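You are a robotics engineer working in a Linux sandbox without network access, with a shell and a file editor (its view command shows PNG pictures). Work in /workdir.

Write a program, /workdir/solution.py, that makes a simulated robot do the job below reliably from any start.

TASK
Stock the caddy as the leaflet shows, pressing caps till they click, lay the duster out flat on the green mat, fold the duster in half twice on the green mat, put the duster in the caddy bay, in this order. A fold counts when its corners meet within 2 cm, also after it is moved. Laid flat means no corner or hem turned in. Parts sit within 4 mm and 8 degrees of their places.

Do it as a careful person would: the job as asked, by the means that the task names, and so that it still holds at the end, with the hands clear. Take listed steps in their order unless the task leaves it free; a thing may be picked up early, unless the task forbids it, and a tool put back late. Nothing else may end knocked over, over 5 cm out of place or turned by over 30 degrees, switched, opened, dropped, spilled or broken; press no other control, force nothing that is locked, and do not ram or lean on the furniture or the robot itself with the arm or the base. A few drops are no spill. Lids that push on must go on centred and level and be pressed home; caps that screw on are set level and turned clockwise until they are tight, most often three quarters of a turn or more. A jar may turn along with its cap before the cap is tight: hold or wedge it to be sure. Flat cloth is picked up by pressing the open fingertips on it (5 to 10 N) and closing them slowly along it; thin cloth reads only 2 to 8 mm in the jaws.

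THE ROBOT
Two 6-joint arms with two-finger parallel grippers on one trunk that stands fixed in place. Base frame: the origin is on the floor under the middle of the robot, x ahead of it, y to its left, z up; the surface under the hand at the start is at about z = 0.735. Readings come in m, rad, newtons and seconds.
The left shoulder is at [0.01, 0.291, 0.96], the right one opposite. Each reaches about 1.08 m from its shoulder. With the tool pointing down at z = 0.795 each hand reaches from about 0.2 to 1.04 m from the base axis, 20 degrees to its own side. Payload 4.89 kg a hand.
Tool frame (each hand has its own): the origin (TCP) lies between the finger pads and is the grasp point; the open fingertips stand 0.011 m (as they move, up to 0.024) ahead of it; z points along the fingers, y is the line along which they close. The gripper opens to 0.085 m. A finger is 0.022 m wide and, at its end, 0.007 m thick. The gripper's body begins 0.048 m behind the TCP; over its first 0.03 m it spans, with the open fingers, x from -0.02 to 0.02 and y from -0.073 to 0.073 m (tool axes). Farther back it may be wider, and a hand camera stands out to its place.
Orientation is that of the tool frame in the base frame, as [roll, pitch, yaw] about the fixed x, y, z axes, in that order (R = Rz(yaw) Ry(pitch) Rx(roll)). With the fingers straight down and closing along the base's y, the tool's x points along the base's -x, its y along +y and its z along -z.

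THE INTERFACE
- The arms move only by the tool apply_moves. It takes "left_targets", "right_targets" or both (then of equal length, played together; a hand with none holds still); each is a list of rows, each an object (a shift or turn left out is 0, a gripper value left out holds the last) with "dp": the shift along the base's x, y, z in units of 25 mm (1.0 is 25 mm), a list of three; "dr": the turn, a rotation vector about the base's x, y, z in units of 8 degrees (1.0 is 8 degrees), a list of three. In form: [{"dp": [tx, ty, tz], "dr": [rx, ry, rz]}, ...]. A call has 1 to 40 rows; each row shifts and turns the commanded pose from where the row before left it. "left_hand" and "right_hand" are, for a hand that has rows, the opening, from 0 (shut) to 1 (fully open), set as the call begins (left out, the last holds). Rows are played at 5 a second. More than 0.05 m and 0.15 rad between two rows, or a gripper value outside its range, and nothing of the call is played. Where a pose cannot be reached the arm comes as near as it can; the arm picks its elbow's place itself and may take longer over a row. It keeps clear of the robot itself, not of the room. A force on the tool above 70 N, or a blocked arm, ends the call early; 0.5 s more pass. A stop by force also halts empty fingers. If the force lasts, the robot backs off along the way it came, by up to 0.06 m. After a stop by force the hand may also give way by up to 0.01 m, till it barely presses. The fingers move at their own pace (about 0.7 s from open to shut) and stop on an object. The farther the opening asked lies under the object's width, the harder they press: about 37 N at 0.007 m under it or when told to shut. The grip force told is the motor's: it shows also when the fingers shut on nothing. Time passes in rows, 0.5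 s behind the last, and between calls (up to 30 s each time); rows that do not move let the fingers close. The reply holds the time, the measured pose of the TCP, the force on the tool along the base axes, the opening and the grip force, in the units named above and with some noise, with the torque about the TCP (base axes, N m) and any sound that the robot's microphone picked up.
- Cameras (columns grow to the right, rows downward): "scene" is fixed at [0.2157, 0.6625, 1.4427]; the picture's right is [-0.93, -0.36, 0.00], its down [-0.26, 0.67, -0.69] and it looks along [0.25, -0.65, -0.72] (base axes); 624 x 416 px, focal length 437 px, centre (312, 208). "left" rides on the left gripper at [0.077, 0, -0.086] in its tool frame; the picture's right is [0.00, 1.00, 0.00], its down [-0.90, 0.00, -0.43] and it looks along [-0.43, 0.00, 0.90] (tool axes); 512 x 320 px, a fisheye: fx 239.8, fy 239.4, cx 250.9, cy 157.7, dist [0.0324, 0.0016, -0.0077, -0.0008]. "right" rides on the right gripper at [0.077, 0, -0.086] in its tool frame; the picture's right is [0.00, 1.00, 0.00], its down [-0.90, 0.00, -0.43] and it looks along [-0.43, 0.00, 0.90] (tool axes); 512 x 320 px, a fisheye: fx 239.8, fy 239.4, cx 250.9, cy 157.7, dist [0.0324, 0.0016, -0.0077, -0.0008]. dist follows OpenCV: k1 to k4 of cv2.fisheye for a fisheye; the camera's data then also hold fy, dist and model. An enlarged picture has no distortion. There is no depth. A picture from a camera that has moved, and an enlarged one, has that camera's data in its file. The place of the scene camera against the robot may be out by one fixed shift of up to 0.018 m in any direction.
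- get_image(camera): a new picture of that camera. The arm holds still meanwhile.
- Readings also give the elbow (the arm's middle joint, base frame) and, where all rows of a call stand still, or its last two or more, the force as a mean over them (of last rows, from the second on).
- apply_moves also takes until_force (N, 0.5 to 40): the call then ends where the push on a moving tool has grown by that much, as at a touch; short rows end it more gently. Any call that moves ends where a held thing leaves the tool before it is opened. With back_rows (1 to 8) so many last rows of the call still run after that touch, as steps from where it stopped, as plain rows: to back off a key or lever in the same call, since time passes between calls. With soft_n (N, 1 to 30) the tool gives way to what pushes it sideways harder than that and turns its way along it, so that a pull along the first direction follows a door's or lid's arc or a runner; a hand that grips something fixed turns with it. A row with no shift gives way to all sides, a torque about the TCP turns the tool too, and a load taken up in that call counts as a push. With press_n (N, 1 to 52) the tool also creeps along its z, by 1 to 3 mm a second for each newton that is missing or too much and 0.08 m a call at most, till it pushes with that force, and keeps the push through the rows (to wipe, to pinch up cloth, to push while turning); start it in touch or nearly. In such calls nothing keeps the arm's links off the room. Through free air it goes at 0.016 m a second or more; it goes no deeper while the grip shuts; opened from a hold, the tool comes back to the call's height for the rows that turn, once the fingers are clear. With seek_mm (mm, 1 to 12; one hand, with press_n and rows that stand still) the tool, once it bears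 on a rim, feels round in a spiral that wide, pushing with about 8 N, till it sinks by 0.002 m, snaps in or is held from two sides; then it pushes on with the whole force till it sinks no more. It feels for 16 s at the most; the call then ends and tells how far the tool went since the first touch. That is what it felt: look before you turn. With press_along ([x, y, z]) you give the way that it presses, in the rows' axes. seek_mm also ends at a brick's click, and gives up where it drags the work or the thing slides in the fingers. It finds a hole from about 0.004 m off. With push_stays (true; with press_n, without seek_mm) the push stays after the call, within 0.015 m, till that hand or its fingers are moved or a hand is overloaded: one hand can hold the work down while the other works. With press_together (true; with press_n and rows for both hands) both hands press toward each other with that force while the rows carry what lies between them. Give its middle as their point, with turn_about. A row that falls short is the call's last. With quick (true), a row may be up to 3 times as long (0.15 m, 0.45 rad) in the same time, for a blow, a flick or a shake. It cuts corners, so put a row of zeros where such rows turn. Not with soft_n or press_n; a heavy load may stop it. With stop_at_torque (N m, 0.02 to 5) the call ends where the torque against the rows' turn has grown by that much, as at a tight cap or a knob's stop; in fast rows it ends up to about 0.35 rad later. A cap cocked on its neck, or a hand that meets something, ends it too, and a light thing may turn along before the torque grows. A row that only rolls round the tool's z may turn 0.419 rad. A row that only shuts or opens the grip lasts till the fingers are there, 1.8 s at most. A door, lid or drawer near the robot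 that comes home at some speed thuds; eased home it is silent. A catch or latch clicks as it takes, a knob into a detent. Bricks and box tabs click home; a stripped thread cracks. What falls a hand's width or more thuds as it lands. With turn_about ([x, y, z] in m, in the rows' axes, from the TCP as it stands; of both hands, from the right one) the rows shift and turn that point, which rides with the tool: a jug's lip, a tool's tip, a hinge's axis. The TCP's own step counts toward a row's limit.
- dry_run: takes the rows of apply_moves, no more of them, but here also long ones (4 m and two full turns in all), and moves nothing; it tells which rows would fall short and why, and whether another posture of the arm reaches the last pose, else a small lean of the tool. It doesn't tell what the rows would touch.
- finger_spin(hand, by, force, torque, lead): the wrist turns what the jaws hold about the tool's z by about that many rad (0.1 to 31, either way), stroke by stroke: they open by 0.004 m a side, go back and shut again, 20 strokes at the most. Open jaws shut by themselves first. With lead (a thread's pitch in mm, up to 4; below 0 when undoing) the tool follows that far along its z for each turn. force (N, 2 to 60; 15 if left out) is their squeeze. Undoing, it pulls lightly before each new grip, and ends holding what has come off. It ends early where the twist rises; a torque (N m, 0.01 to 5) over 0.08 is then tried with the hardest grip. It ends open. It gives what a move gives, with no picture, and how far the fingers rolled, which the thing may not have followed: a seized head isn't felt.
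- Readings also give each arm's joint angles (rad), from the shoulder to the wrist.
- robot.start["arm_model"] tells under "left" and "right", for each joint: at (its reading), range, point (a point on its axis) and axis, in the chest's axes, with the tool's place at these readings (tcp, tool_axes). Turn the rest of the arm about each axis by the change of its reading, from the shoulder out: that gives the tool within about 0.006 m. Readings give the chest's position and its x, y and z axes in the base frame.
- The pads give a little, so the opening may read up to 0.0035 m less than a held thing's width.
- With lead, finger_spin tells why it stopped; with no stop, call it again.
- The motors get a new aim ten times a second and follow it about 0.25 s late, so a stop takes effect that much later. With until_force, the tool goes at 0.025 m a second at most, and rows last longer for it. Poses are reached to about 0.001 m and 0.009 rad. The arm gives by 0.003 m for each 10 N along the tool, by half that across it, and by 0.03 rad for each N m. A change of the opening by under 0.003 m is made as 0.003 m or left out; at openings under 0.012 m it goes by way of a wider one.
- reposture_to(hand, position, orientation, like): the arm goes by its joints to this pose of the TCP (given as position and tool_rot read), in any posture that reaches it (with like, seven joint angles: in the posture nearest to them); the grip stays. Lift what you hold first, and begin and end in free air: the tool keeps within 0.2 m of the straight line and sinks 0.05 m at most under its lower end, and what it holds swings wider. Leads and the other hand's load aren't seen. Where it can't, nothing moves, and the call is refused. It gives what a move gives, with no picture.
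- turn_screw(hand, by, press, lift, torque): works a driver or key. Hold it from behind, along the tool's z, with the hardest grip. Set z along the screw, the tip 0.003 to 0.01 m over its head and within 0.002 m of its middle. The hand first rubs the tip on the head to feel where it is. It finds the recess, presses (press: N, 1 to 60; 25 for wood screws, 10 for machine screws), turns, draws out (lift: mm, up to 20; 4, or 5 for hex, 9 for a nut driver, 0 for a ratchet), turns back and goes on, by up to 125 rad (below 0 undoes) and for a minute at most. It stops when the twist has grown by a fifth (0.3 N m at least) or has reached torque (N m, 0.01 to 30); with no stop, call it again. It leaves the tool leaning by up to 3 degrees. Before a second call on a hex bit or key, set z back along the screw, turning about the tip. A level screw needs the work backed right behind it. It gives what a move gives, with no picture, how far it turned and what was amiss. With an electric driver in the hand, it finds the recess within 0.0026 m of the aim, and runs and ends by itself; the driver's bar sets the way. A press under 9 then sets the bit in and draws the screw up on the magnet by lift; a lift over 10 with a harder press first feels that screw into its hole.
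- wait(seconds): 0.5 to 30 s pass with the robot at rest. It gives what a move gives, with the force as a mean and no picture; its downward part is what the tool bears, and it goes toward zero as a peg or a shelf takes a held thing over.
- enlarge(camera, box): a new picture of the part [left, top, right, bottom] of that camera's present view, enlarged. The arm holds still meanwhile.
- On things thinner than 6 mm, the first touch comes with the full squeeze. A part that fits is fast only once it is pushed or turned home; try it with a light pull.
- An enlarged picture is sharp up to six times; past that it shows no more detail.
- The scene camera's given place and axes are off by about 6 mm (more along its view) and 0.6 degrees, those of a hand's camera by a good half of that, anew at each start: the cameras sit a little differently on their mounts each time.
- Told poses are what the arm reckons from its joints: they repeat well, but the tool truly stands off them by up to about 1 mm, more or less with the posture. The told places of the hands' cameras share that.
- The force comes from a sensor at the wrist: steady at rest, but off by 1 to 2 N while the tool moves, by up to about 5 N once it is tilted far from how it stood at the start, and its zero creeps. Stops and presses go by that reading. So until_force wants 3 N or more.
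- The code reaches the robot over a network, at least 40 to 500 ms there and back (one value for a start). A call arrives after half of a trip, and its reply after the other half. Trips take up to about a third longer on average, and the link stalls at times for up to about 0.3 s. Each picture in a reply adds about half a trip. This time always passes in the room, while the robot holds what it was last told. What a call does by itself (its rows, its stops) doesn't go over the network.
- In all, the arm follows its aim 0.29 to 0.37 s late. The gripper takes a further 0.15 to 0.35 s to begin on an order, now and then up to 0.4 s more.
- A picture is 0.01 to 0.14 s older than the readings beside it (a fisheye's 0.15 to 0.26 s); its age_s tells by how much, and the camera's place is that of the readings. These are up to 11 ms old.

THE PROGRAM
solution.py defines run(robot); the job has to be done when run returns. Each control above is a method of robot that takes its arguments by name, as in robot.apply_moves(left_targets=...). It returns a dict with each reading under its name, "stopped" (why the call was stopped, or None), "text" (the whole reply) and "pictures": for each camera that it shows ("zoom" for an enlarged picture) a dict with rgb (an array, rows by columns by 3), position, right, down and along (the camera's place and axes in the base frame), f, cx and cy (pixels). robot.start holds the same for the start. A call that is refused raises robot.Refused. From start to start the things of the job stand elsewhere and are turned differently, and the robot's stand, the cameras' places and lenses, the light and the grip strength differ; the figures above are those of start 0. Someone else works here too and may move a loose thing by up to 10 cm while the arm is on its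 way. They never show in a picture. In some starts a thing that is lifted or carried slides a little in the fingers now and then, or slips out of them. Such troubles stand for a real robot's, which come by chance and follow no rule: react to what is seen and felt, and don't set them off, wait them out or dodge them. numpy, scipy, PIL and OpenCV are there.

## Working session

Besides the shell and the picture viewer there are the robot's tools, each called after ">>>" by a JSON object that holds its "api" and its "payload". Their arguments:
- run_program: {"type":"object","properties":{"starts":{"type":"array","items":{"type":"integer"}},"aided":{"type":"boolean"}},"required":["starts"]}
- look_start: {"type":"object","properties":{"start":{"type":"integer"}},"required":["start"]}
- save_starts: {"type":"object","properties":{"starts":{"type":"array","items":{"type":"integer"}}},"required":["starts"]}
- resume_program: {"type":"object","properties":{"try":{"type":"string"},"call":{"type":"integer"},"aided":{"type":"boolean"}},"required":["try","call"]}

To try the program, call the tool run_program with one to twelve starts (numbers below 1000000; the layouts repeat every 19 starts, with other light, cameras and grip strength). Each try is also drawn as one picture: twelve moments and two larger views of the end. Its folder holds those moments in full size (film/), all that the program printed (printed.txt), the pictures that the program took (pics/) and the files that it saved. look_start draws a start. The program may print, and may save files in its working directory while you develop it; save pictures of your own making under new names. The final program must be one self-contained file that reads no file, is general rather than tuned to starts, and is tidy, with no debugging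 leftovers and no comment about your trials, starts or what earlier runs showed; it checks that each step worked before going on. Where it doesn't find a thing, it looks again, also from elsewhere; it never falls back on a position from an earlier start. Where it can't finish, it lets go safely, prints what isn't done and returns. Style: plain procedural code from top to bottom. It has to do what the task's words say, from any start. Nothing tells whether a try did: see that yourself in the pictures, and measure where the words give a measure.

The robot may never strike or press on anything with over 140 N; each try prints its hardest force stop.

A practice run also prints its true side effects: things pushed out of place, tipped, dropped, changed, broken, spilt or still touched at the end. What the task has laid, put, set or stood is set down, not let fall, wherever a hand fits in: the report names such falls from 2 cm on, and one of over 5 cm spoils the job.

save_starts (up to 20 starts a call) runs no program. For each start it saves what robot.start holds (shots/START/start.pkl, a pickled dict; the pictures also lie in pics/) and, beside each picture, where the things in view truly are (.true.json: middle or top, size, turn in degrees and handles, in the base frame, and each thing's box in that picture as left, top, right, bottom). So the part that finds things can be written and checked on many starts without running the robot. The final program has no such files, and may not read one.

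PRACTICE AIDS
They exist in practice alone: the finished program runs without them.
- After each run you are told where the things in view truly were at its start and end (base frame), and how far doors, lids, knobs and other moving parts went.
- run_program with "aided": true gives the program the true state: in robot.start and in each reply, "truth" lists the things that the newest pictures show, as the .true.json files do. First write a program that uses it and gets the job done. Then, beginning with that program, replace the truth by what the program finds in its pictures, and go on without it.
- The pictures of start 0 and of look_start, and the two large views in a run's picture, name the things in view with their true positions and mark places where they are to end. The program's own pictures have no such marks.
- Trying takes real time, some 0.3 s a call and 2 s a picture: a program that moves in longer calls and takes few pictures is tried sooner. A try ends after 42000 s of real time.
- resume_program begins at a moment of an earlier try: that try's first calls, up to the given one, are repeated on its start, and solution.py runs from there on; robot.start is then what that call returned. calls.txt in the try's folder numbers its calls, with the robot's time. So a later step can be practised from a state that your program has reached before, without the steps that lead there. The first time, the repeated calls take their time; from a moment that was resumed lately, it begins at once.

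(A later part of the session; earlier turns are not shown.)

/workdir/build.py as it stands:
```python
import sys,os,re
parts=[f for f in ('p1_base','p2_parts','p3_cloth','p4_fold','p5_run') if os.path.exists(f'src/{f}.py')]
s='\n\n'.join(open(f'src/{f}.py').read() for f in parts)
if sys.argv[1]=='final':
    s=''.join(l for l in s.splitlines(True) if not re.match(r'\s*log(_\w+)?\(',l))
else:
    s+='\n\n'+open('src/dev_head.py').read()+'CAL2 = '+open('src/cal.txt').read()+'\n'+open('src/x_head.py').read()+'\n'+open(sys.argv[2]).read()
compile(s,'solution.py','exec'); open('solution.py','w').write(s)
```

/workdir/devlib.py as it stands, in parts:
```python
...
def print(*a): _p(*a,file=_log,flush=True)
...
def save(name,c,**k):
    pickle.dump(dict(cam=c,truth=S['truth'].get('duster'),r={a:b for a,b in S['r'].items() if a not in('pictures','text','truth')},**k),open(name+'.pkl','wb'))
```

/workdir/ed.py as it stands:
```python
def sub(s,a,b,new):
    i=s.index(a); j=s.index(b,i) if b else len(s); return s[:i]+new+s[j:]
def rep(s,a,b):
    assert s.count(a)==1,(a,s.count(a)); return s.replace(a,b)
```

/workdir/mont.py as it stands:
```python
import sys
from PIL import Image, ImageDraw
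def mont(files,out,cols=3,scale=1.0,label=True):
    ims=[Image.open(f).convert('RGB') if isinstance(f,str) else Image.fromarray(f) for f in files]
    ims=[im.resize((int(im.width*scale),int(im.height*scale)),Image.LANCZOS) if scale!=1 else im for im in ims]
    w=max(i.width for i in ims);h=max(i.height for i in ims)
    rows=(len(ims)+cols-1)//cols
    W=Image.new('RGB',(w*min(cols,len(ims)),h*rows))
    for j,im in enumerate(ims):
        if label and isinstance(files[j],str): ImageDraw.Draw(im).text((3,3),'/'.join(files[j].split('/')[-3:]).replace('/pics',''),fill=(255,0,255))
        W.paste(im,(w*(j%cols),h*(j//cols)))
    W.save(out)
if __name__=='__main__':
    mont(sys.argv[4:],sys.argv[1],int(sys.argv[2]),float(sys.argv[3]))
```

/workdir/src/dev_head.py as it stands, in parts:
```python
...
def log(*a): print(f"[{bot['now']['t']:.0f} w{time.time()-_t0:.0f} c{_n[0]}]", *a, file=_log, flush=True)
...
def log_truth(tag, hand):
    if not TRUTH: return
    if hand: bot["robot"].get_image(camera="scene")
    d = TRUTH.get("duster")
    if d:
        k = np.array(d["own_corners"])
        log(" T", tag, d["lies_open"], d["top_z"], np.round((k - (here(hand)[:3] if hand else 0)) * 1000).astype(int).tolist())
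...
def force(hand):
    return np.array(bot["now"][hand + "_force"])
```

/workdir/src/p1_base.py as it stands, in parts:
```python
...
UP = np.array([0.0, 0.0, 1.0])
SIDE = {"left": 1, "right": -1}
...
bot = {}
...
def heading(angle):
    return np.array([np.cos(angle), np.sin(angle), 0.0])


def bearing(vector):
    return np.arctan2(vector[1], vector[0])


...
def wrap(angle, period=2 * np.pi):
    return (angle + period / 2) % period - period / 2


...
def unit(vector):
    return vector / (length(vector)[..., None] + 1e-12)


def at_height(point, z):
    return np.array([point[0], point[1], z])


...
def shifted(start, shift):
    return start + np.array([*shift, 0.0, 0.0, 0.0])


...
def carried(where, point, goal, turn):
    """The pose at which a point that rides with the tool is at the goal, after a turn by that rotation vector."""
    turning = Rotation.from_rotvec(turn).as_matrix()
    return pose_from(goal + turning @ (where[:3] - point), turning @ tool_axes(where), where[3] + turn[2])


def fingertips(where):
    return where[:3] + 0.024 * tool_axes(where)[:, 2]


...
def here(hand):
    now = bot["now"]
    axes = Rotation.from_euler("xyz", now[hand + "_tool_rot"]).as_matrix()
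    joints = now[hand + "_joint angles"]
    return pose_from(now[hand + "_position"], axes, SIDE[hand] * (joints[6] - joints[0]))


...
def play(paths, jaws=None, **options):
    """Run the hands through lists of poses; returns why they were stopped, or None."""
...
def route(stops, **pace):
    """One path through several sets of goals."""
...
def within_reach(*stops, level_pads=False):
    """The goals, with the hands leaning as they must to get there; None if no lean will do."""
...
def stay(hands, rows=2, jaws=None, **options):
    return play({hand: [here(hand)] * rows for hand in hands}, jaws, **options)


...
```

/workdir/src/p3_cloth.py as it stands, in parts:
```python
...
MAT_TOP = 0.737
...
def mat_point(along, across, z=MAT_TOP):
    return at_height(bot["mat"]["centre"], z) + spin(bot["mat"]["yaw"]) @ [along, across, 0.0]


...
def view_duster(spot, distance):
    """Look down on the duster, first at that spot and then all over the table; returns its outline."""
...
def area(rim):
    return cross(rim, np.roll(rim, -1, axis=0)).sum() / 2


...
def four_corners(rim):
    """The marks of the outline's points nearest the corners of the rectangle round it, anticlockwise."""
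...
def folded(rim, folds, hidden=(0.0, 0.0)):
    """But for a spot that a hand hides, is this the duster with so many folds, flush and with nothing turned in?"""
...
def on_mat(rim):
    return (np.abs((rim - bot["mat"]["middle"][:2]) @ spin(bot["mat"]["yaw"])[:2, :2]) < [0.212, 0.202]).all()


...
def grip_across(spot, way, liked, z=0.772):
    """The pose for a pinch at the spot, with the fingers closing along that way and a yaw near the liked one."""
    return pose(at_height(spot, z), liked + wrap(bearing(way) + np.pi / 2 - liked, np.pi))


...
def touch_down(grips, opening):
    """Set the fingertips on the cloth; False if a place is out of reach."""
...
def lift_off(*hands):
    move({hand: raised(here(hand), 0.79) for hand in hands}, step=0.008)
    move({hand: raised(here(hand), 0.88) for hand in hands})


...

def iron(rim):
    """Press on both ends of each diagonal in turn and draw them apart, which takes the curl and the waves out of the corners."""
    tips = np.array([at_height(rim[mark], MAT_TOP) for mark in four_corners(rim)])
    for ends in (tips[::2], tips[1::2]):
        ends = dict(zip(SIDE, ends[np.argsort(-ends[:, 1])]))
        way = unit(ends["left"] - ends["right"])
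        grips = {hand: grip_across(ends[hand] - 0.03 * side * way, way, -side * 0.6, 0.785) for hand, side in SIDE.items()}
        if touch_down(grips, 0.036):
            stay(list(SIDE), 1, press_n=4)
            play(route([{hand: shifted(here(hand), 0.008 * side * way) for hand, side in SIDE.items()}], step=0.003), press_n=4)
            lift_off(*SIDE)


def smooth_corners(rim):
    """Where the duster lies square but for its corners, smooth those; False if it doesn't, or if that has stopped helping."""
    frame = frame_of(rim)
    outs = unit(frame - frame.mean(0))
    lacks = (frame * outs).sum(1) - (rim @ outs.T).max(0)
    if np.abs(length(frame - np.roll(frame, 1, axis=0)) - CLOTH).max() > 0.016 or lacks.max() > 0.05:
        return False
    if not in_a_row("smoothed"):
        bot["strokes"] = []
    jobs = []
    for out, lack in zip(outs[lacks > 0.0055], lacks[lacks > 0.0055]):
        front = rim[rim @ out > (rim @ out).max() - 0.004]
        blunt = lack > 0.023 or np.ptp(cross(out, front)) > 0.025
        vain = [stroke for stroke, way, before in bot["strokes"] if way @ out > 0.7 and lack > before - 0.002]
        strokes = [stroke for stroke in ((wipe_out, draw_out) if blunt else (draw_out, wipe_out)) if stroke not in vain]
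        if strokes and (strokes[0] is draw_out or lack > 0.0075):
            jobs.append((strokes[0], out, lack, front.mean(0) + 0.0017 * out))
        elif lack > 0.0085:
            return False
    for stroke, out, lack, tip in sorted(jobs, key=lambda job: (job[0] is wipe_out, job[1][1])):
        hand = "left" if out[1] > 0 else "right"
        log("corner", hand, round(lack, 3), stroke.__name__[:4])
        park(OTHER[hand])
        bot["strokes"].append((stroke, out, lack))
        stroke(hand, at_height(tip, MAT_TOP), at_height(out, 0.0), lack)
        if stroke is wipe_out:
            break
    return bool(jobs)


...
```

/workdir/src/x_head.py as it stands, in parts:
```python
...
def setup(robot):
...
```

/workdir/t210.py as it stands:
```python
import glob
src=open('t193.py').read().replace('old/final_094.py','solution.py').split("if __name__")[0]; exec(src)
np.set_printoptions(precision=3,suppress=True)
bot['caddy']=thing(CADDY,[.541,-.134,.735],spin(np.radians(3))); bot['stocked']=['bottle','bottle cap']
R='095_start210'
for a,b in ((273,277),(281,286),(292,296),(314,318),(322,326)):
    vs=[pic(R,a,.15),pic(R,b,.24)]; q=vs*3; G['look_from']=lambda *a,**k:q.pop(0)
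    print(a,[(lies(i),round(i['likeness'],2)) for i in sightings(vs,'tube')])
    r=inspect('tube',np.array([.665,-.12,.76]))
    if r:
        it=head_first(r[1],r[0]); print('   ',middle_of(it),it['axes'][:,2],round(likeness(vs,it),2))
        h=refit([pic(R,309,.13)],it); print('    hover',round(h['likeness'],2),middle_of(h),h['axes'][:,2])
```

```bash
cd /workdir; sed -n 40,58p runs/093_start139/log.txt | cut -c1-220; sed -n 200,210p runs/093_start139/calls.txt; cat mkcal.py; python3 - <<'E'
from ed import *
s=open('src/p3_cloth.py').read()
s=sub(s,'def iron(rim):','def smooth_corners(rim):','''def diagonal_grips(rim, turn, inset):
    """Poses over both ends of the diagonal that runs nearest that bearing on the mat, and the way from right to left."""
    tips = np.array([at_height(rim[mark], MAT_TOP) for mark in four_corners(rim)])
    k = np.argmax(tips @ heading(bot["mat"]["yaw"] + turn))
    ends, way = {"left": tips[k], "right": tips[k - 2]}, unit(tips[k] - tips[k - 2])
    return {hand: grip_across(ends[hand] - inset * side * way, way, -side * 0.6, 0.785) for hand, side in SIDE.items()}, way


def iron(rim):
    """Press on both ends of each diagonal in turn and draw them apart, which takes the curl and the waves out of the corners."""
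    for turn in (3 * np.pi / 4, np.pi / 4):
        grips, way = diagonal_grips(rim, turn, 0.03)
        if touch_down(grips, 0.036):
            stay(list(SIDE), 1, press_n=4)
            play(route([{hand: shifted(here(hand), 0.008 * side * way) for hand, side in SIDE.items()}], step=0.003), press_n=4)
            lift_off(*SIDE)


def turn_duster(rim):
    """Press on the far left and near right corners, and slide the duster round by a quarter turn over the mat's middle."""
    grips, way = diagonal_grips(rim, np.pi / 4, TURN["inset"])
    if not touch_down(grips, 0.036):
        return
    stay(list(SIDE), 1, press_n=TURN["press"])
    pivot = np.mean([fingertips(here(hand)) for hand in SIDE], axis=0)
    turn = wrap(bot["mat"]["yaw"] + 3 * np.pi / 4 - bearing(way))
    taut = {hand: shifted(here(hand), TURN["taut"] * side * way) for hand, side in SIDE.items()}
    stops = within_reach(*({hand: carried(taut[hand], pivot, at_height(bot["mat"]["middle" if share < 0.8 else "centre"], pivot[2]),
                                          share * turn * UP) for hand in SIDE} for share in np.linspace(0.125, 1.0, 8)), level_pads=True)
    if stops:
        for k in range(0, 8, 2):
            play(route(stops[k:k + 2], step=TURN["step"]), press_n=TURN["press"])
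            log("turning", force("left"), force("right"), here("left").round(3), here("right").round(3))
            log_truth("turning", "left")
    lift_off(*SIDE)


''')
open('src/p3_cloth.py','w').write(s)
E
git diff --stat 2>/dev/null; python3 - <<'E'
import cv2,numpy as np
for a in (-10,-3,0.5,3,10):
    p=np.array([[1,1],[-1,1],[-1,-1],[1,-1]])*148.; t=np.radians(a); p=p@np.array([[np.cos(t),np.sin(t)],[-np.sin(t),np.cos(t)]])
    print(a,cv2.boxPoints(cv2.minAreaRect(p.astype(np.float32))).round().tolist())
E
```

```text
[239 w798 c158] edge lay flip [np.float64(0.2), np.float64(1.7)]
[261 w883 c169] pinched ['right', 'left'] [0.0027, 0.0024] [0.7626, 0.7645]
[269 w923 c172] span 0.273 [ 0.6 -1.5 -1. ] [1.  1.9 0.1] 0.0019 0.0024
[269 w923 c173]  T stretched 0.1 1.09 [[-1, -20, -12], [26, -288, -18], [40, -310, -274], [-11, -37, -278]]
[296 w1016 c187]  T view 0.97 0.749 [[654, 463, 738], [653, 197, 748], [385, 151, 738], [371, 443, 743]]
[296 w1016 c187] STAGE 0 0
[296 w1016 c187] folded? 0 share 0.97 [-7. -4. -3. -2.] [ 2.  4. 18.  5.] -7 13
[296 w1016 c187] corner right 0.015 wipe
[310 w1046 c195]  T pressed 0.97 0.749 [[-32, 306, -19], [-8, 22, -13], [-301, -6, -19], [-315, 286, -14]]
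[313 w1059 c199]  T pressed 0.99 0.748 [[-37, 312, -19], [-10, 23, -11], [-304, -1, -19], [-320, 292, -14]]
[325 w1079 c206]  T view 0.99 0.754 [[655, 463, 738], [674, 179, 754], [389, 149, 738], [371, 443, 742]]
[325 w1079 c206] STAGE 0 0
[325 w1079 c206] folded? 0 share 0.98 [-5. -2. -2. -0.] [3. 4. 4. 7.] -5 5
[363 w1173 c228]  T view 1.0 0.754 [[659, 465, 738], [676, 177, 754], [387, 148, 739], [367, 444, 740]]
[363 w1173 c228] folded? 0 share 1.0 [-2. -1. -1.  1.] [2. 2. 4. 2.] -3 2
[384 w1247 c239] pinched ['right', 'left'] [0.0024, 0.0024] [0.7639, 0.764]
[405 w1369 c250]  T view 0.5 0.758 [[649, 373, 742], [650, 369, 738], [355, 346, 738], [357, 345, 746]]
[405 w1369 c250] folded? 1 share 0.49 [-2.  1.  1.  1.] [3. 8. 8.] -2 5
[405 w1369 c250] strip [-150.  147.    0.] [147. 148.   0.] [-128.    2.   23.]
200 315.0 s apply_moves
201 316.3 s apply_moves
202 320.3 s apply_moves
203 320.4 s dry_run
204 323.5 s apply_moves
205 325.2 s apply_moves
206 325.3 s enlarge
207 325.5 s dry_run
208 330.0 s apply_moves
209 332.0 s apply_moves
210 334.1 s apply_moves
# mkcal.py RUNPREFIX... : calibration and mat of those runs' starts, for resumes
import sys,glob,pickle,re,os,numpy as np
C=eval(open('src/cal.txt').read()) if os.path.exists('src/cal.txt') else {}
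for p in sys.argv[1:]:
  for d in glob.glob(f'runs/{p}*'):
    v=pickle.load(open(sorted(glob.glob(d+'/views/*.pkl'),key=os.path.getmtime)[-1],'rb'))
    l=[l for l in open(d+'/log.txt') if '] mat [' in l][-1]; n=[float(x) for x in re.findall(r'-?\d+\.?\d*',l.split('mat')[1])]
    C[int(d.split('start')[-1])]=({h:v['mount'][h].round(5).tolist() for h in v['mount']},{h:[round(float(x),3) for x in v['balance'][h]] for h in v['mount']},n[:2],n[-1])
open('src/cal.txt','w').write(repr(C)); print(sorted(C))
-10 [[-171.0, -120.0], [120.0, -171.0], [171.0, 120.0], [-120.0, 171.0]]
-3 [[-156.0, -140.0], [140.0, -156.0], [156.0, 140.0], [-140.0, 156.0]]
0.5 [[-149.0, 147.0], [-147.0, -149.0], [149.0, -147.0], [147.0, 149.0]]
3 [[-156.0, 140.0], [-140.0, -156.0], [156.0, -140.0], [140.0, 156.0]]
10 [[-171.0, 120.0], [-120.0, -171.0], [171.0, -120.0], [120.0, 171.0]]
```

```bash
cd /workdir; for s in 138 146; do grep -E "T view|corner |folded\?| mat " runs/093_start$s/log.txt | cut -c1-150 | head -16; echo; done; python3 mkcal.py 093 | tail -c 200
```

```text
[34 w36 c29] mat [0.61  0.228 0.737] [396. 416.] 85.7
[115 w121 c88]  T view 0.23 0.789 [[708, -150, 736], [695, -76, 756], [865, -99, 736], [831, -179, 743]]
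[115 w121 c88] folded? 0 share 0.22
[257 w898 c167]  T view 0.53 0.778 [[624, 345, 738], [680, 268, 740], [751, 161, 759], [527, 79, 738]]
[257 w898 c167] folded? 0 share 0.53
[315 w1118 c197]  T view 0.99 0.752 [[729, 338, 752], [442, 369, 738], [411, 77, 738], [698, 63, 746]]
[315 w1118 c197] folded? 0 share 0.99 [-8. -0.  0.  2.] [3. 9. 6. 3.] -6 6
[315 w1118 c197] corner left 0.006 draw
[327 w1147 c205] corner right 0.008 wipe
[355 w1188 c221]  T view 0.99 0.745 [[737, 345, 741], [442, 369, 738], [411, 77, 738], [705, 55, 745]]
[355 w1188 c221] folded? 0 share 0.99 [-8. -0.  1.  3.] [3. 2. 2. 3.] -6 3
[392 w1264 c243]  T view 1.0 0.746 [[735, 343, 744], [442, 370, 738], [411, 74, 738], [706, 52, 746]]
[392 w1264 c243] folded? 0 share 1.0 [-7.  1.  2.  2.] [2. 1. 2. 2.] -5 2
[432 w1454 c265]  T view 0.5 0.757 [[731, 239, 749], [436, 262, 740], [432, 264, 738], [729, 242, 738]]
[432 w1454 c265] folded? 1 share 0.5 [-1.  1.  2.  3.] [2. 4. 2.] -3 3
[484 w1669 c293]  T view 0.27 0.76 [[722, 246, 743], [736, 240, 743], [725, 253, 747], [726, 245, 738]]

[36 w44 c29] mat [0.612 0.287 0.737] [416. 396.] 5.6
[131 w151 c97]  T view 0.23 0.789 [[775, -66, 736], [749, 4, 756], [920, 10, 736], [901, -74, 743]]
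[131 w151 c97] folded? 0 share 0.23
[288 w1016 c177]  T view 0.5 0.784 [[610, 402, 738], [617, 240, 741], [707, 175, 741], [558, 123, 738]]
[288 w1016 c177] folded? 0 share 0.5
[346 w1226 c207]  T view 0.98 0.75 [[717, 419, 747], [429, 381, 740], [467, 94, 744], [743, 146, 749]]
[346 w1226 c207] folded? 0 share 0.98 [-8. -3. -2.  4.] [ 1.  1. 19.  6.] -3 13
[346 w1226 c207] corner right 0.018 draw
[377 w1287 c223]  T view 0.99 0.747 [[717, 419, 747], [429, 381, 740], [468, 94, 744], [758, 137, 744]]
[377 w1287 c223] folded? 0 share 0.99 [-7. -3. -2.  4.] [1. 1. 5. 6.] -2 4
[416 w1364 c245]  T view 1.0 0.745 [[719, 423, 743], [426, 382, 739], [466, 90, 741], [758, 135, 745]]
[416 w1364 c245] folded? 0 share 1.0 [-1. -1.  1.  2.] [2. 1. 4. 3.] -2 3
[465 w1603 c267]  T view 0.52 0.756 [[721, 323, 752], [428, 294, 742], [428, 296, 738], [723, 323, 738]]
[465 w1603 c267] folded? 1 share 0.5 [-3.  3. -1.  3.] [4. 1. 5.] -1 3
[522 w1850 c295]  T view 0.26 0.761 [[714, 328, 747], [726, 324, 746], [717, 332, 751], [721, 325, 738]]
[522 w1850 c296] folded? 2 share 0.25 [-5. -1.  1.  1.] [2. 2. 2. 7.] -3 6

, 39, 40, 41, 52, 61, 63, 65, 68, 70, 75, 76, 79, 81, 82, 83, 85, 86, 88, 90, 92, 93, 94, 114, 116, 117, 118, 119, 120, 123, 124, 127, 130, 131, 132, 133, 134, 136, 138, 139, 141, 143, 146, 148, 151]
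```

```bash
cd /workdir; python3 - <<'E'
from ed import *
s=open('src/p3_cloth.py').read()
s=rep(s,'for turn in (3 * np.pi / 4, np.pi / 4):','for turn in (np.pi / 4, 3 * np.pi / 4):')
s=rep(s,'diagonal_grips(rim, np.pi / 4, TURN["inset"])','diagonal_grips(rim, TURN["from"], TURN["inset"])')
s=rep(s,'+ 3 * np.pi / 4 - bearing(way))','+ np.pi - TURN["from"] - bearing(way))')
open('src/p3_cloth.py','w').write(s)
E
cat > src/m_turn.py <<'E'
TURN = {"from": 3 * np.pi / 4, "inset": 0.04, "press": 3, "taut": 0.004, "step": 0.008}
def run(robot):
    try:
        robot = setup(robot)
        rim = view_duster(mat_point(0.0, 0.0), 0.55); folded(rim, 0)
        for start in (3, 1):
            TURN["from"] = start * np.pi / 4
            turn_duster(rim)
            rim = view_duster(mat_point(0.0, 0.0), 0.55); log(folded(rim, 0), on_mat(rim))
            if area(rim) < 0.07: break
    except Exception:
        log("FAILED", traceback.format_exc()[-600:])
    raise KeyError("dev")
E
python3 build.py dev src/m_turn.py
```

```text
(no output)
```

>>> {"api": "resume_program", "payload": {"try": "093_start139", "call": 206, "aided": true}}

```text
start 139: the program crashed; ended at 363 s after 29 calls; force stops 0; side effects: none; picture: runs/096_start139/film.png
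truly, at the start (base frame, m): cleaning caddy middle [0.45, 0.02, 0.749], turned 1.0 degrees; cleaner bottle middle [0.683, -0.187, 0.779], turned 134.0 degrees; swab tube middle [0.416, -0.159, 0.77], turned -113.0 degrees; dusting brush middle [0.42, -0.247, 0.775], turned 179.0 degrees; air blower middle [0.491, -0.188, 0.787], turned -41.0 degrees; bottle cap middle [0.605, -0.207, 0.747], turned 1.0 degrees; tube cap middle [0.619, -0.076, 0.745], turned 112.0 degrees; brush cap middle [0.729, -0.095, 0.749], turned 32.0 degrees; duster middle [0.709, 0.032, 0.755], its own corners [[0.651, -0.014, 0.736], [0.624, 0.056, 0.756], [0.795, 0.064, 0.736], [0.777, -0.02, 0.743]], 23% lying open; green mat top [0.484, 0.338, 0.737], turned -84.0 degrees; caddy bay top [0.45, -0.005, 0.742], turned 1.0 degrees; short antenna middle [0.683, -0.324, 0.784], turned 96.0 degrees; radio housing middle [0.621, -0.401, 0.795], turned -84.0 degrees; antenna holder middle [0.683, -0.324, 0.747], turned -84.0 degrees; channel knob middle [0.516, -0.363, 0.745], turned 96.0 degrees; volume knob middle [0.495, -0.445, 0.743], turned 96.0 degrees
truly, at the end (base frame, m): cleaning caddy middle [0.457, -0.108, 0.748], turned 116.0 degrees; cleaner bottle middle [0.683, -0.187, 0.779], turned 134.0 degrees; swab tube middle [0.466, -0.232, 0.77], turned -158.0 degrees; dusting brush middle [0.421, -0.25, 0.775], turned 178.0 degrees; air blower middle [0.588, -0.223, 0.787], turned -69.0 degrees; bottle cap middle [0.609, -0.205, 0.747], turned 3.0 degrees; tube cap middle [0.619, -0.076, 0.745], turned 112.0 degrees; brush cap middle [0.729, -0.095, 0.749], turned 32.0 degrees; duster middle [0.457, 0.3, 0.744], its own corners [[0.636, 0.33, 0.738], [0.415, 0.155, 0.755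], [0.333, 0.2, 0.743], [0.388, 0.48, 0.741]], 69% lying open; green mat top [0.484, 0.338, 0.737], turned -84.0 degrees; caddy bay top [0.479, -0.097, 0.741], turned 116.0 degrees; radio housing middle [0.621, -0.401, 0.795], turned -84.0 degrees; volume knob middle [0.495, -0.445, 0.743], turned 96.0 degrees; channel knob middle [0.516, -0.363, 0.745], turned 96.0 degrees; short antenna middle [0.683, -0.324, 0.784], turned 96.0 degrees; antenna holder middle [0.683, -0.324, 0.747], turned -84.0 degrees
truly, parts that move: spares carton right top flap turns from 90 (shut) to 0 (open) degrees: -0 at the start, -0 to -0 on the way, -0 at the end; spares carton back top flap turns from 90 (shut) to 0 (open) degrees: 0 at the start, 0 to 0 on the way, 0 at the end; spares carton right wall turns from 90 (shut) to 0 (open) degrees: 2 at the start, 2 to 2 on the way, 2 at the end; spares carton right bottom flap turns from 90 (shut) to 0 (open) degrees: -0 at the start, -0 to -0 on the way, -0 at the end
Traceback (most recent call last):
  File "solution.py", line 2102, in run
    raise KeyError("dev")
KeyError: 'dev'
```

```bash
cd /workdir; cat runs/096*/log.txt | sed 's/np.float64//g' | cut -c1-230
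```

```text
[328 w1375 c7]  T view 0.99 0.754 [[655, 463, 738], [674, 179, 754], [389, 149, 738], [371, 443, 742]]
[328 w1375 c7] folded? 0 share 0.99 [-4. -2. -0.  1.] [3. 4. 5. 7.] -5 5
[342 w1418 c14] turning [-0.3 -0.2 -0.3] [ 1.8 -0.4  3.2] [ 0.407  0.488  0.762  0.47   0.002 -0.003] [ 0.56   0.189  0.761  0.47   0.006 -0.007]
[342 w1419 c15]  T turning 0.93 0.759 [[247, -46, -24], [176, -325, -7], [-58, -304, -24], [-44, -6, -21]]
[345 w1440 c16] turning [-0.6  0.5  2.6] [2.1 0.5 3. ] [ 0.468  0.506  0.76   0.087 -0.     0.006] [ 0.499  0.171  0.761  0.086  0.    -0.004]
[345 w1441 c17]  T turning 0.83 0.768 [[186, -113, -22], [47, -365, -4], [-122, -321, -19], [-94, -25, -19]]
[348 w1462 c18] turning [-1.9 -0.2  2.6] [ 2.9 -0.5  2.9] [ 0.533  0.498  0.76  -0.296 -0.007  0.001] [ 0.435  0.177  0.761 -0.297 -0.007 -0.006]
[348 w1463 c19]  T turning 0.74 0.773 [[111, -153, -22], [-93, -354, -4], [-198, -302, -16], [-147, -18, -19]]
[351 w1484 c20] turning [-2.8  2.1  5.2] [ 2.2 -2.1  3.4] [ 0.615  0.451  0.759 -0.69  -0.     0.001] [ 0.403  0.189  0.761 -0.681 -0.005 -0.003]
[351 w1485 c21]  T turning 0.68 0.774 [[20, -122, -21], [-212, -296, -5], [-282, -250, -15], [-227, 29, -18]]
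[363 w1510 c29]  T view 0.69 0.774 [[636, 330, 738], [415, 155, 755], [333, 200, 743], [388, 480, 741]]
[363 w1510 c29] folded? 0 share 0.68
[363 w1510 c29] False True
```

```bash
cd /workdir; ls runs/096*/ runs/096*/pics; python3 - <<'E'
import glob,numpy as np
from PIL import Image
from mont import mont
f=sorted(glob.glob('runs/096*/pics/*scene.png'))[-4:]
ims=[np.array(Image.open(x).convert('RGB').crop((60,60,420,416))) for x in f]+[np.array(Image.open(x).convert('RGB')) for x in sorted(glob.glob('runs/096*/plan*.png'))]
mont(ims,'v/b.png',3)
E
```

```text
runs/096_start139/:
calls.txt
film
film.png
log.txt
pics
plan_007.png
plan_029.png
printed.txt
solution.py
views

runs/096_start139/pics:
241_zoom.json
241_zoom.png
242_left.json
242_left.png
243_right.json
243_right.png
244_scene.json
244_scene.png
248_zoom.json
248_zoom.png
256_scene.json
256_scene.png
258_scene.json
258_scene.png
260_scene.json
260_scene.png
262_scene.json
262_scene.png
270_zoom.json
270_zoom.png
```

View /workdir/v/b.png

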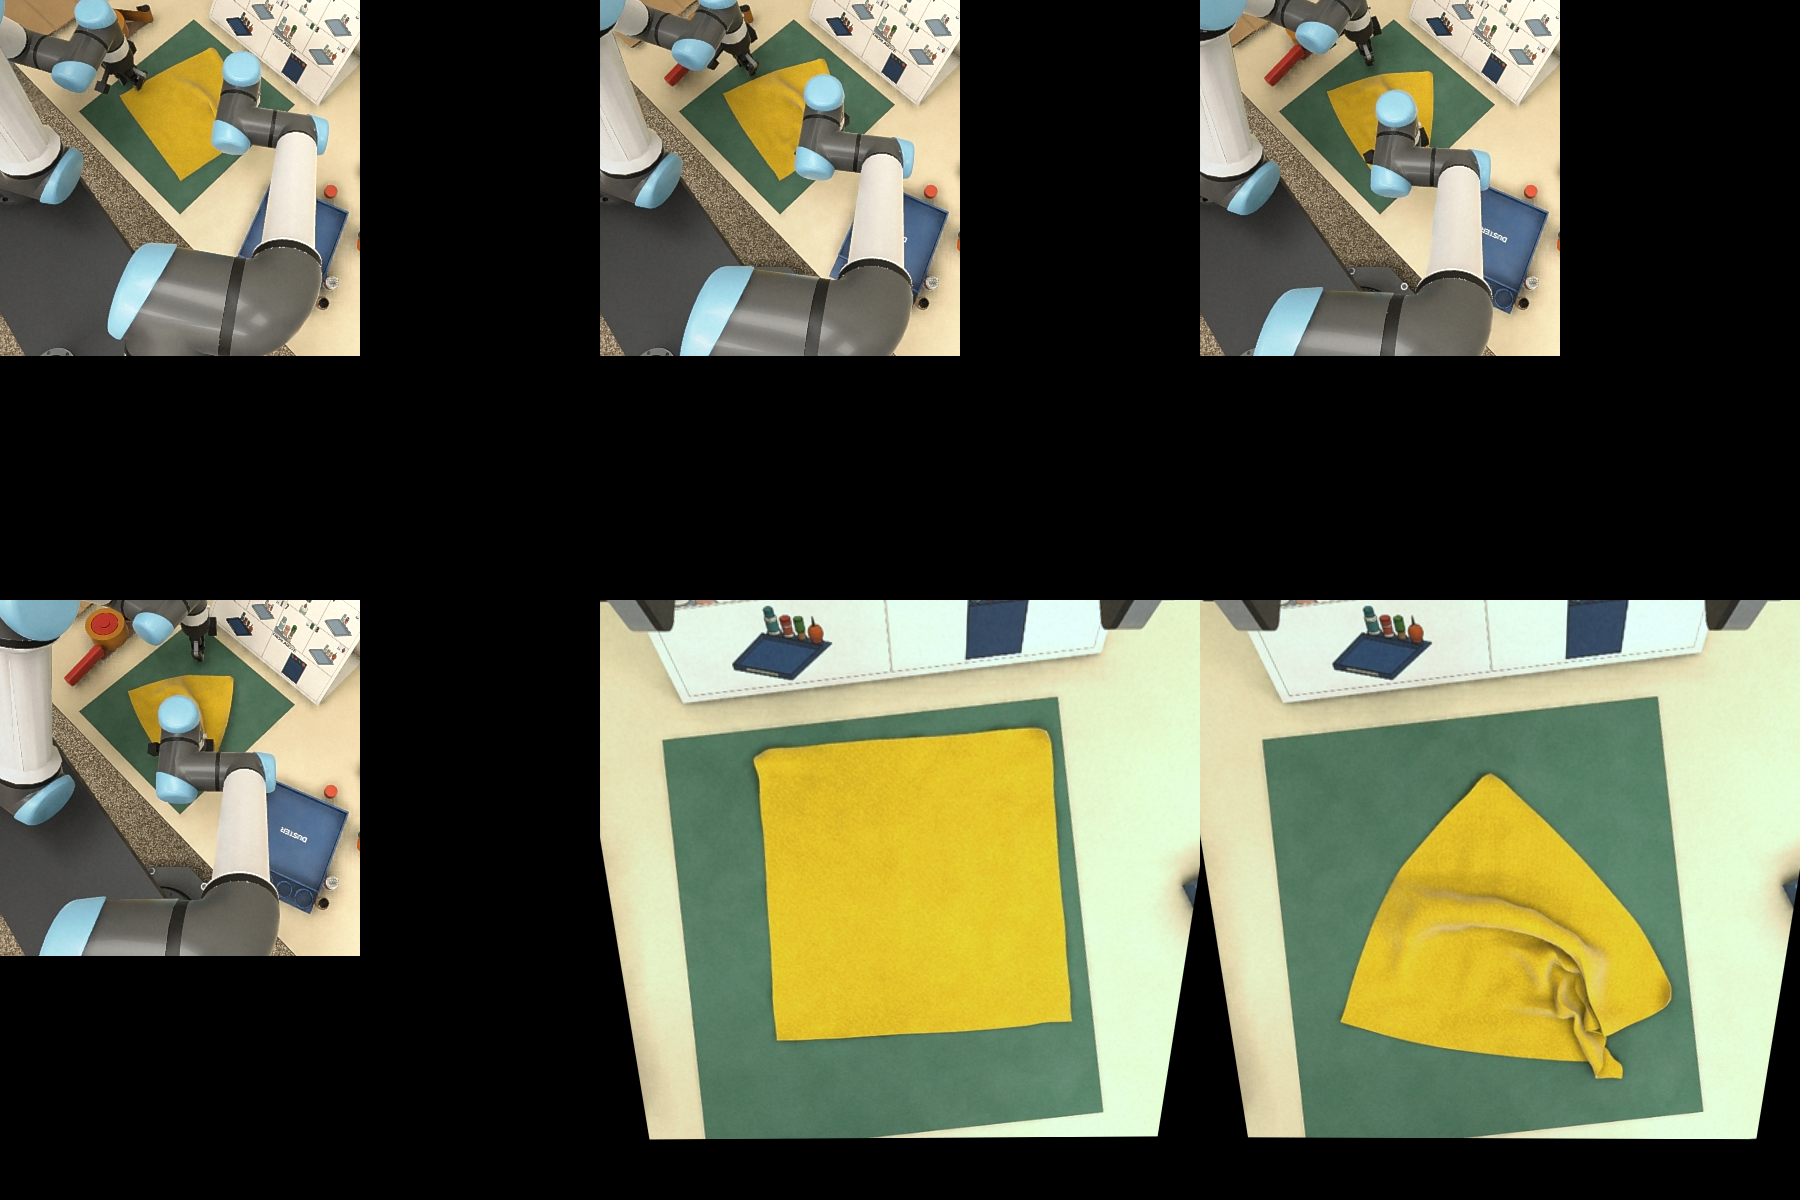

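```bash
cd /workdir; sed -i 's/^TURN = .*/TURN = {"from": 3 * np.pi \/ 4, "inset": 0.045, "press": 7, "taut": 0.002, "step": 0.005}/' src/m_turn.py; python3 build.py dev src/m_turn.py
```

```text
(no output)
```

>>> {"api": "resume_program", "payload": {"try": "093_start139", "call": 206, "aided": true}}

```text
start 139: the program crashed; ended at 367 s after 29 calls; force stops 0; side effects: none; picture: runs/097_start139/film.png
truly, at the start (base frame, m): cleaning caddy middle [0.45, 0.02, 0.749], turned 1.0 degrees; cleaner bottle middle [0.683, -0.187, 0.779], turned 134.0 degrees; swab tube middle [0.416, -0.159, 0.77], turned -113.0 degrees; dusting brush middle [0.42, -0.247, 0.775], turned 179.0 degrees; air blower middle [0.491, -0.188, 0.787], turned -41.0 degrees; bottle cap middle [0.605, -0.207, 0.747], turned 1.0 degrees; tube cap middle [0.619, -0.076, 0.745], turned 112.0 degrees; brush cap middle [0.729, -0.095, 0.749], turned 32.0 degrees; duster middle [0.709, 0.032, 0.755], its own corners [[0.651, -0.014, 0.736], [0.624, 0.056, 0.756], [0.795, 0.064, 0.736], [0.777, -0.02, 0.743]], 23% lying open; green mat top [0.484, 0.338, 0.737], turned -84.0 degrees; caddy bay top [0.45, -0.005, 0.742], turned 1.0 degrees; short antenna middle [0.683, -0.324, 0.784], turned 96.0 degrees; radio housing middle [0.621, -0.401, 0.795], turned -84.0 degrees; antenna holder middle [0.683, -0.324, 0.747], turned -84.0 degrees; channel knob middle [0.516, -0.363, 0.745], turned 96.0 degrees; volume knob middle [0.495, -0.445, 0.743], turned 96.0 degrees
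truly, at the end (base frame, m): cleaning caddy middle [0.457, -0.108, 0.748], turned 116.0 degrees; cleaner bottle middle [0.683, -0.187, 0.779], turned 134.0 degrees; swab tube middle [0.466, -0.232, 0.77], turned -158.0 degrees; dusting brush middle [0.421, -0.25, 0.775], turned 178.0 degrees; air blower middle [0.588, -0.223, 0.787], turned -69.0 degrees; bottle cap middle [0.609, -0.205, 0.747], turned 3.0 degrees; tube cap middle [0.619, -0.076, 0.745], turned 112.0 degrees; brush cap middle [0.729, -0.095, 0.749], turned 32.0 degrees; duster middle [0.455, 0.297, 0.745], its own corners [[0.63, 0.322, 0.738], [0.394, 0.163, 0.755], [0.341, 0.196, 0.762], [0.386, 0.47, 0.741]], 64% lying open; green mat top [0.484, 0.338, 0.737], turned -84.0 degrees; caddy bay top [0.479, -0.097, 0.741], turned 116.0 degrees; radio housing middle [0.621, -0.401, 0.795], turned -84.0 degrees; volume knob middle [0.495, -0.445, 0.743], turned 96.0 degrees; channel knob middle [0.516, -0.363, 0.745], turned 96.0 degrees; short antenna middle [0.683, -0.324, 0.784], turned 96.0 degrees; antenna holder middle [0.683, -0.324, 0.747], turned -84.0 degrees
truly, parts that move: spares carton right wall turns from 90 (shut) to 0 (open) degrees: 2 at the start, 2 to 2 on the way, 2 at the end; spares carton right bottom flap turns from 90 (shut) to 0 (open) degrees: -0 at the start, -0 to -0 on the way, -0 at the end; spares carton right top flap turns from 90 (shut) to 0 (open) degrees: -0 at the start, -0 to -0 on the way, -0 at the end; spares carton back top flap turns from 90 (shut) to 0 (open) degrees: 0 at the start, 0 to 0 on the way, 0 at the end
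Traceback (most recent call last):
  File "solution.py", line 2102, in run
    raise KeyError("dev")
KeyError: 'dev'
```

```bash
cd /workdir; cat runs/097*/log.txt | sed 's/np.float64//g' | cut -c1-230; cat > tm.py <<'E'
import glob,sys,numpy as np
from PIL import Image
f=sorted(glob.glob(f'runs/{sys.argv[1]}*/pics/*scene.png'))[1:]
ims=[Image.open(x).convert('RGB').crop((80,60,280,260)).resize((300,300)) for x in f]+[Image.open(x).convert('RGB').resize((300,300)) for x in sorted(glob.glob(f'runs/{sys.argv[1]}*/plan*.png'))[1:]]
W=Image.new('RGB',(1500,300*((len(ims)+4)//5)))
for i,m in enumerate(ims): W.paste(m,(300*(i%5),300*(i//5)))
W.save('v/b.png')
E
python3 tm.py 097
```

```text
[328 w6 c7]  T view 0.99 0.754 [[655, 463, 738], [674, 179, 754], [389, 149, 738], [371, 443, 742]]
[328 w6 c7] folded? 0 share 0.99 [-4. -2.  0.  2.] [3. 4. 5. 7.] -4 5
[336 w37 c12] STOP stopped in row 1 (left hand): the held thing left the tool; the commanded pose is now the measured one
[342 w69 c14] turning [-2.4 -1.5 11.8] [3.2 2.2 5.8] [ 0.411  0.482  0.761  0.471 -0.008 -0.004] [ 0.56   0.196  0.761  0.47   0.01  -0.004]
[342 w70 c15]  T turning 0.9 0.77 [[246, -43, -23], [166, -318, -6], [-45, -310, -20], [-47, -13, -20]]
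[346 w87 c16] turning [-3.1  0.8  4.1] [5.1 0.3 7.5] [ 0.469  0.499  0.76   0.086 -0.011  0.001] [ 0.499  0.177  0.762  0.095 -0.004  0.003]
[346 w88 c17]  T turning 0.79 0.769 [[186, -114, -22], [34, -356, -4], [-105, -327, -20], [-94, -30, -19]]
[349 w109 c18] turning [-6.1  1.4  7.3] [ 4.8 -2.   6.4] [ 0.53   0.491  0.76  -0.302 -0.009  0.009] [ 0.437  0.184  0.762 -0.304 -0.004 -0.003]
[349 w110 c19]  T turning 0.69 0.771 [[111, -150, -22], [-101, -337, -4], [-175, -315, -16], [-147, -21, -19]]
[354 w139 c20] turning [-5.2  4.6  9.1] [ 4.7 -3.8  8.4] [ 0.61   0.447  0.76  -0.678  0.     0.008] [ 0.408  0.194  0.761 -0.683  0.003 -0.002]
[354 w140 c21]  T turning 0.64 0.773 [[21, -125, -22], [-216, -281, -4], [-266, -251, 3], [-224, 23, -19]]
[367 w166 c29]  T view 0.64 0.774 [[630, 322, 738], [394, 163, 755], [341, 196, 762], [386, 470, 741]]
[367 w166 c29] folded? 0 share 0.63
[367 w166 c29] False True
```

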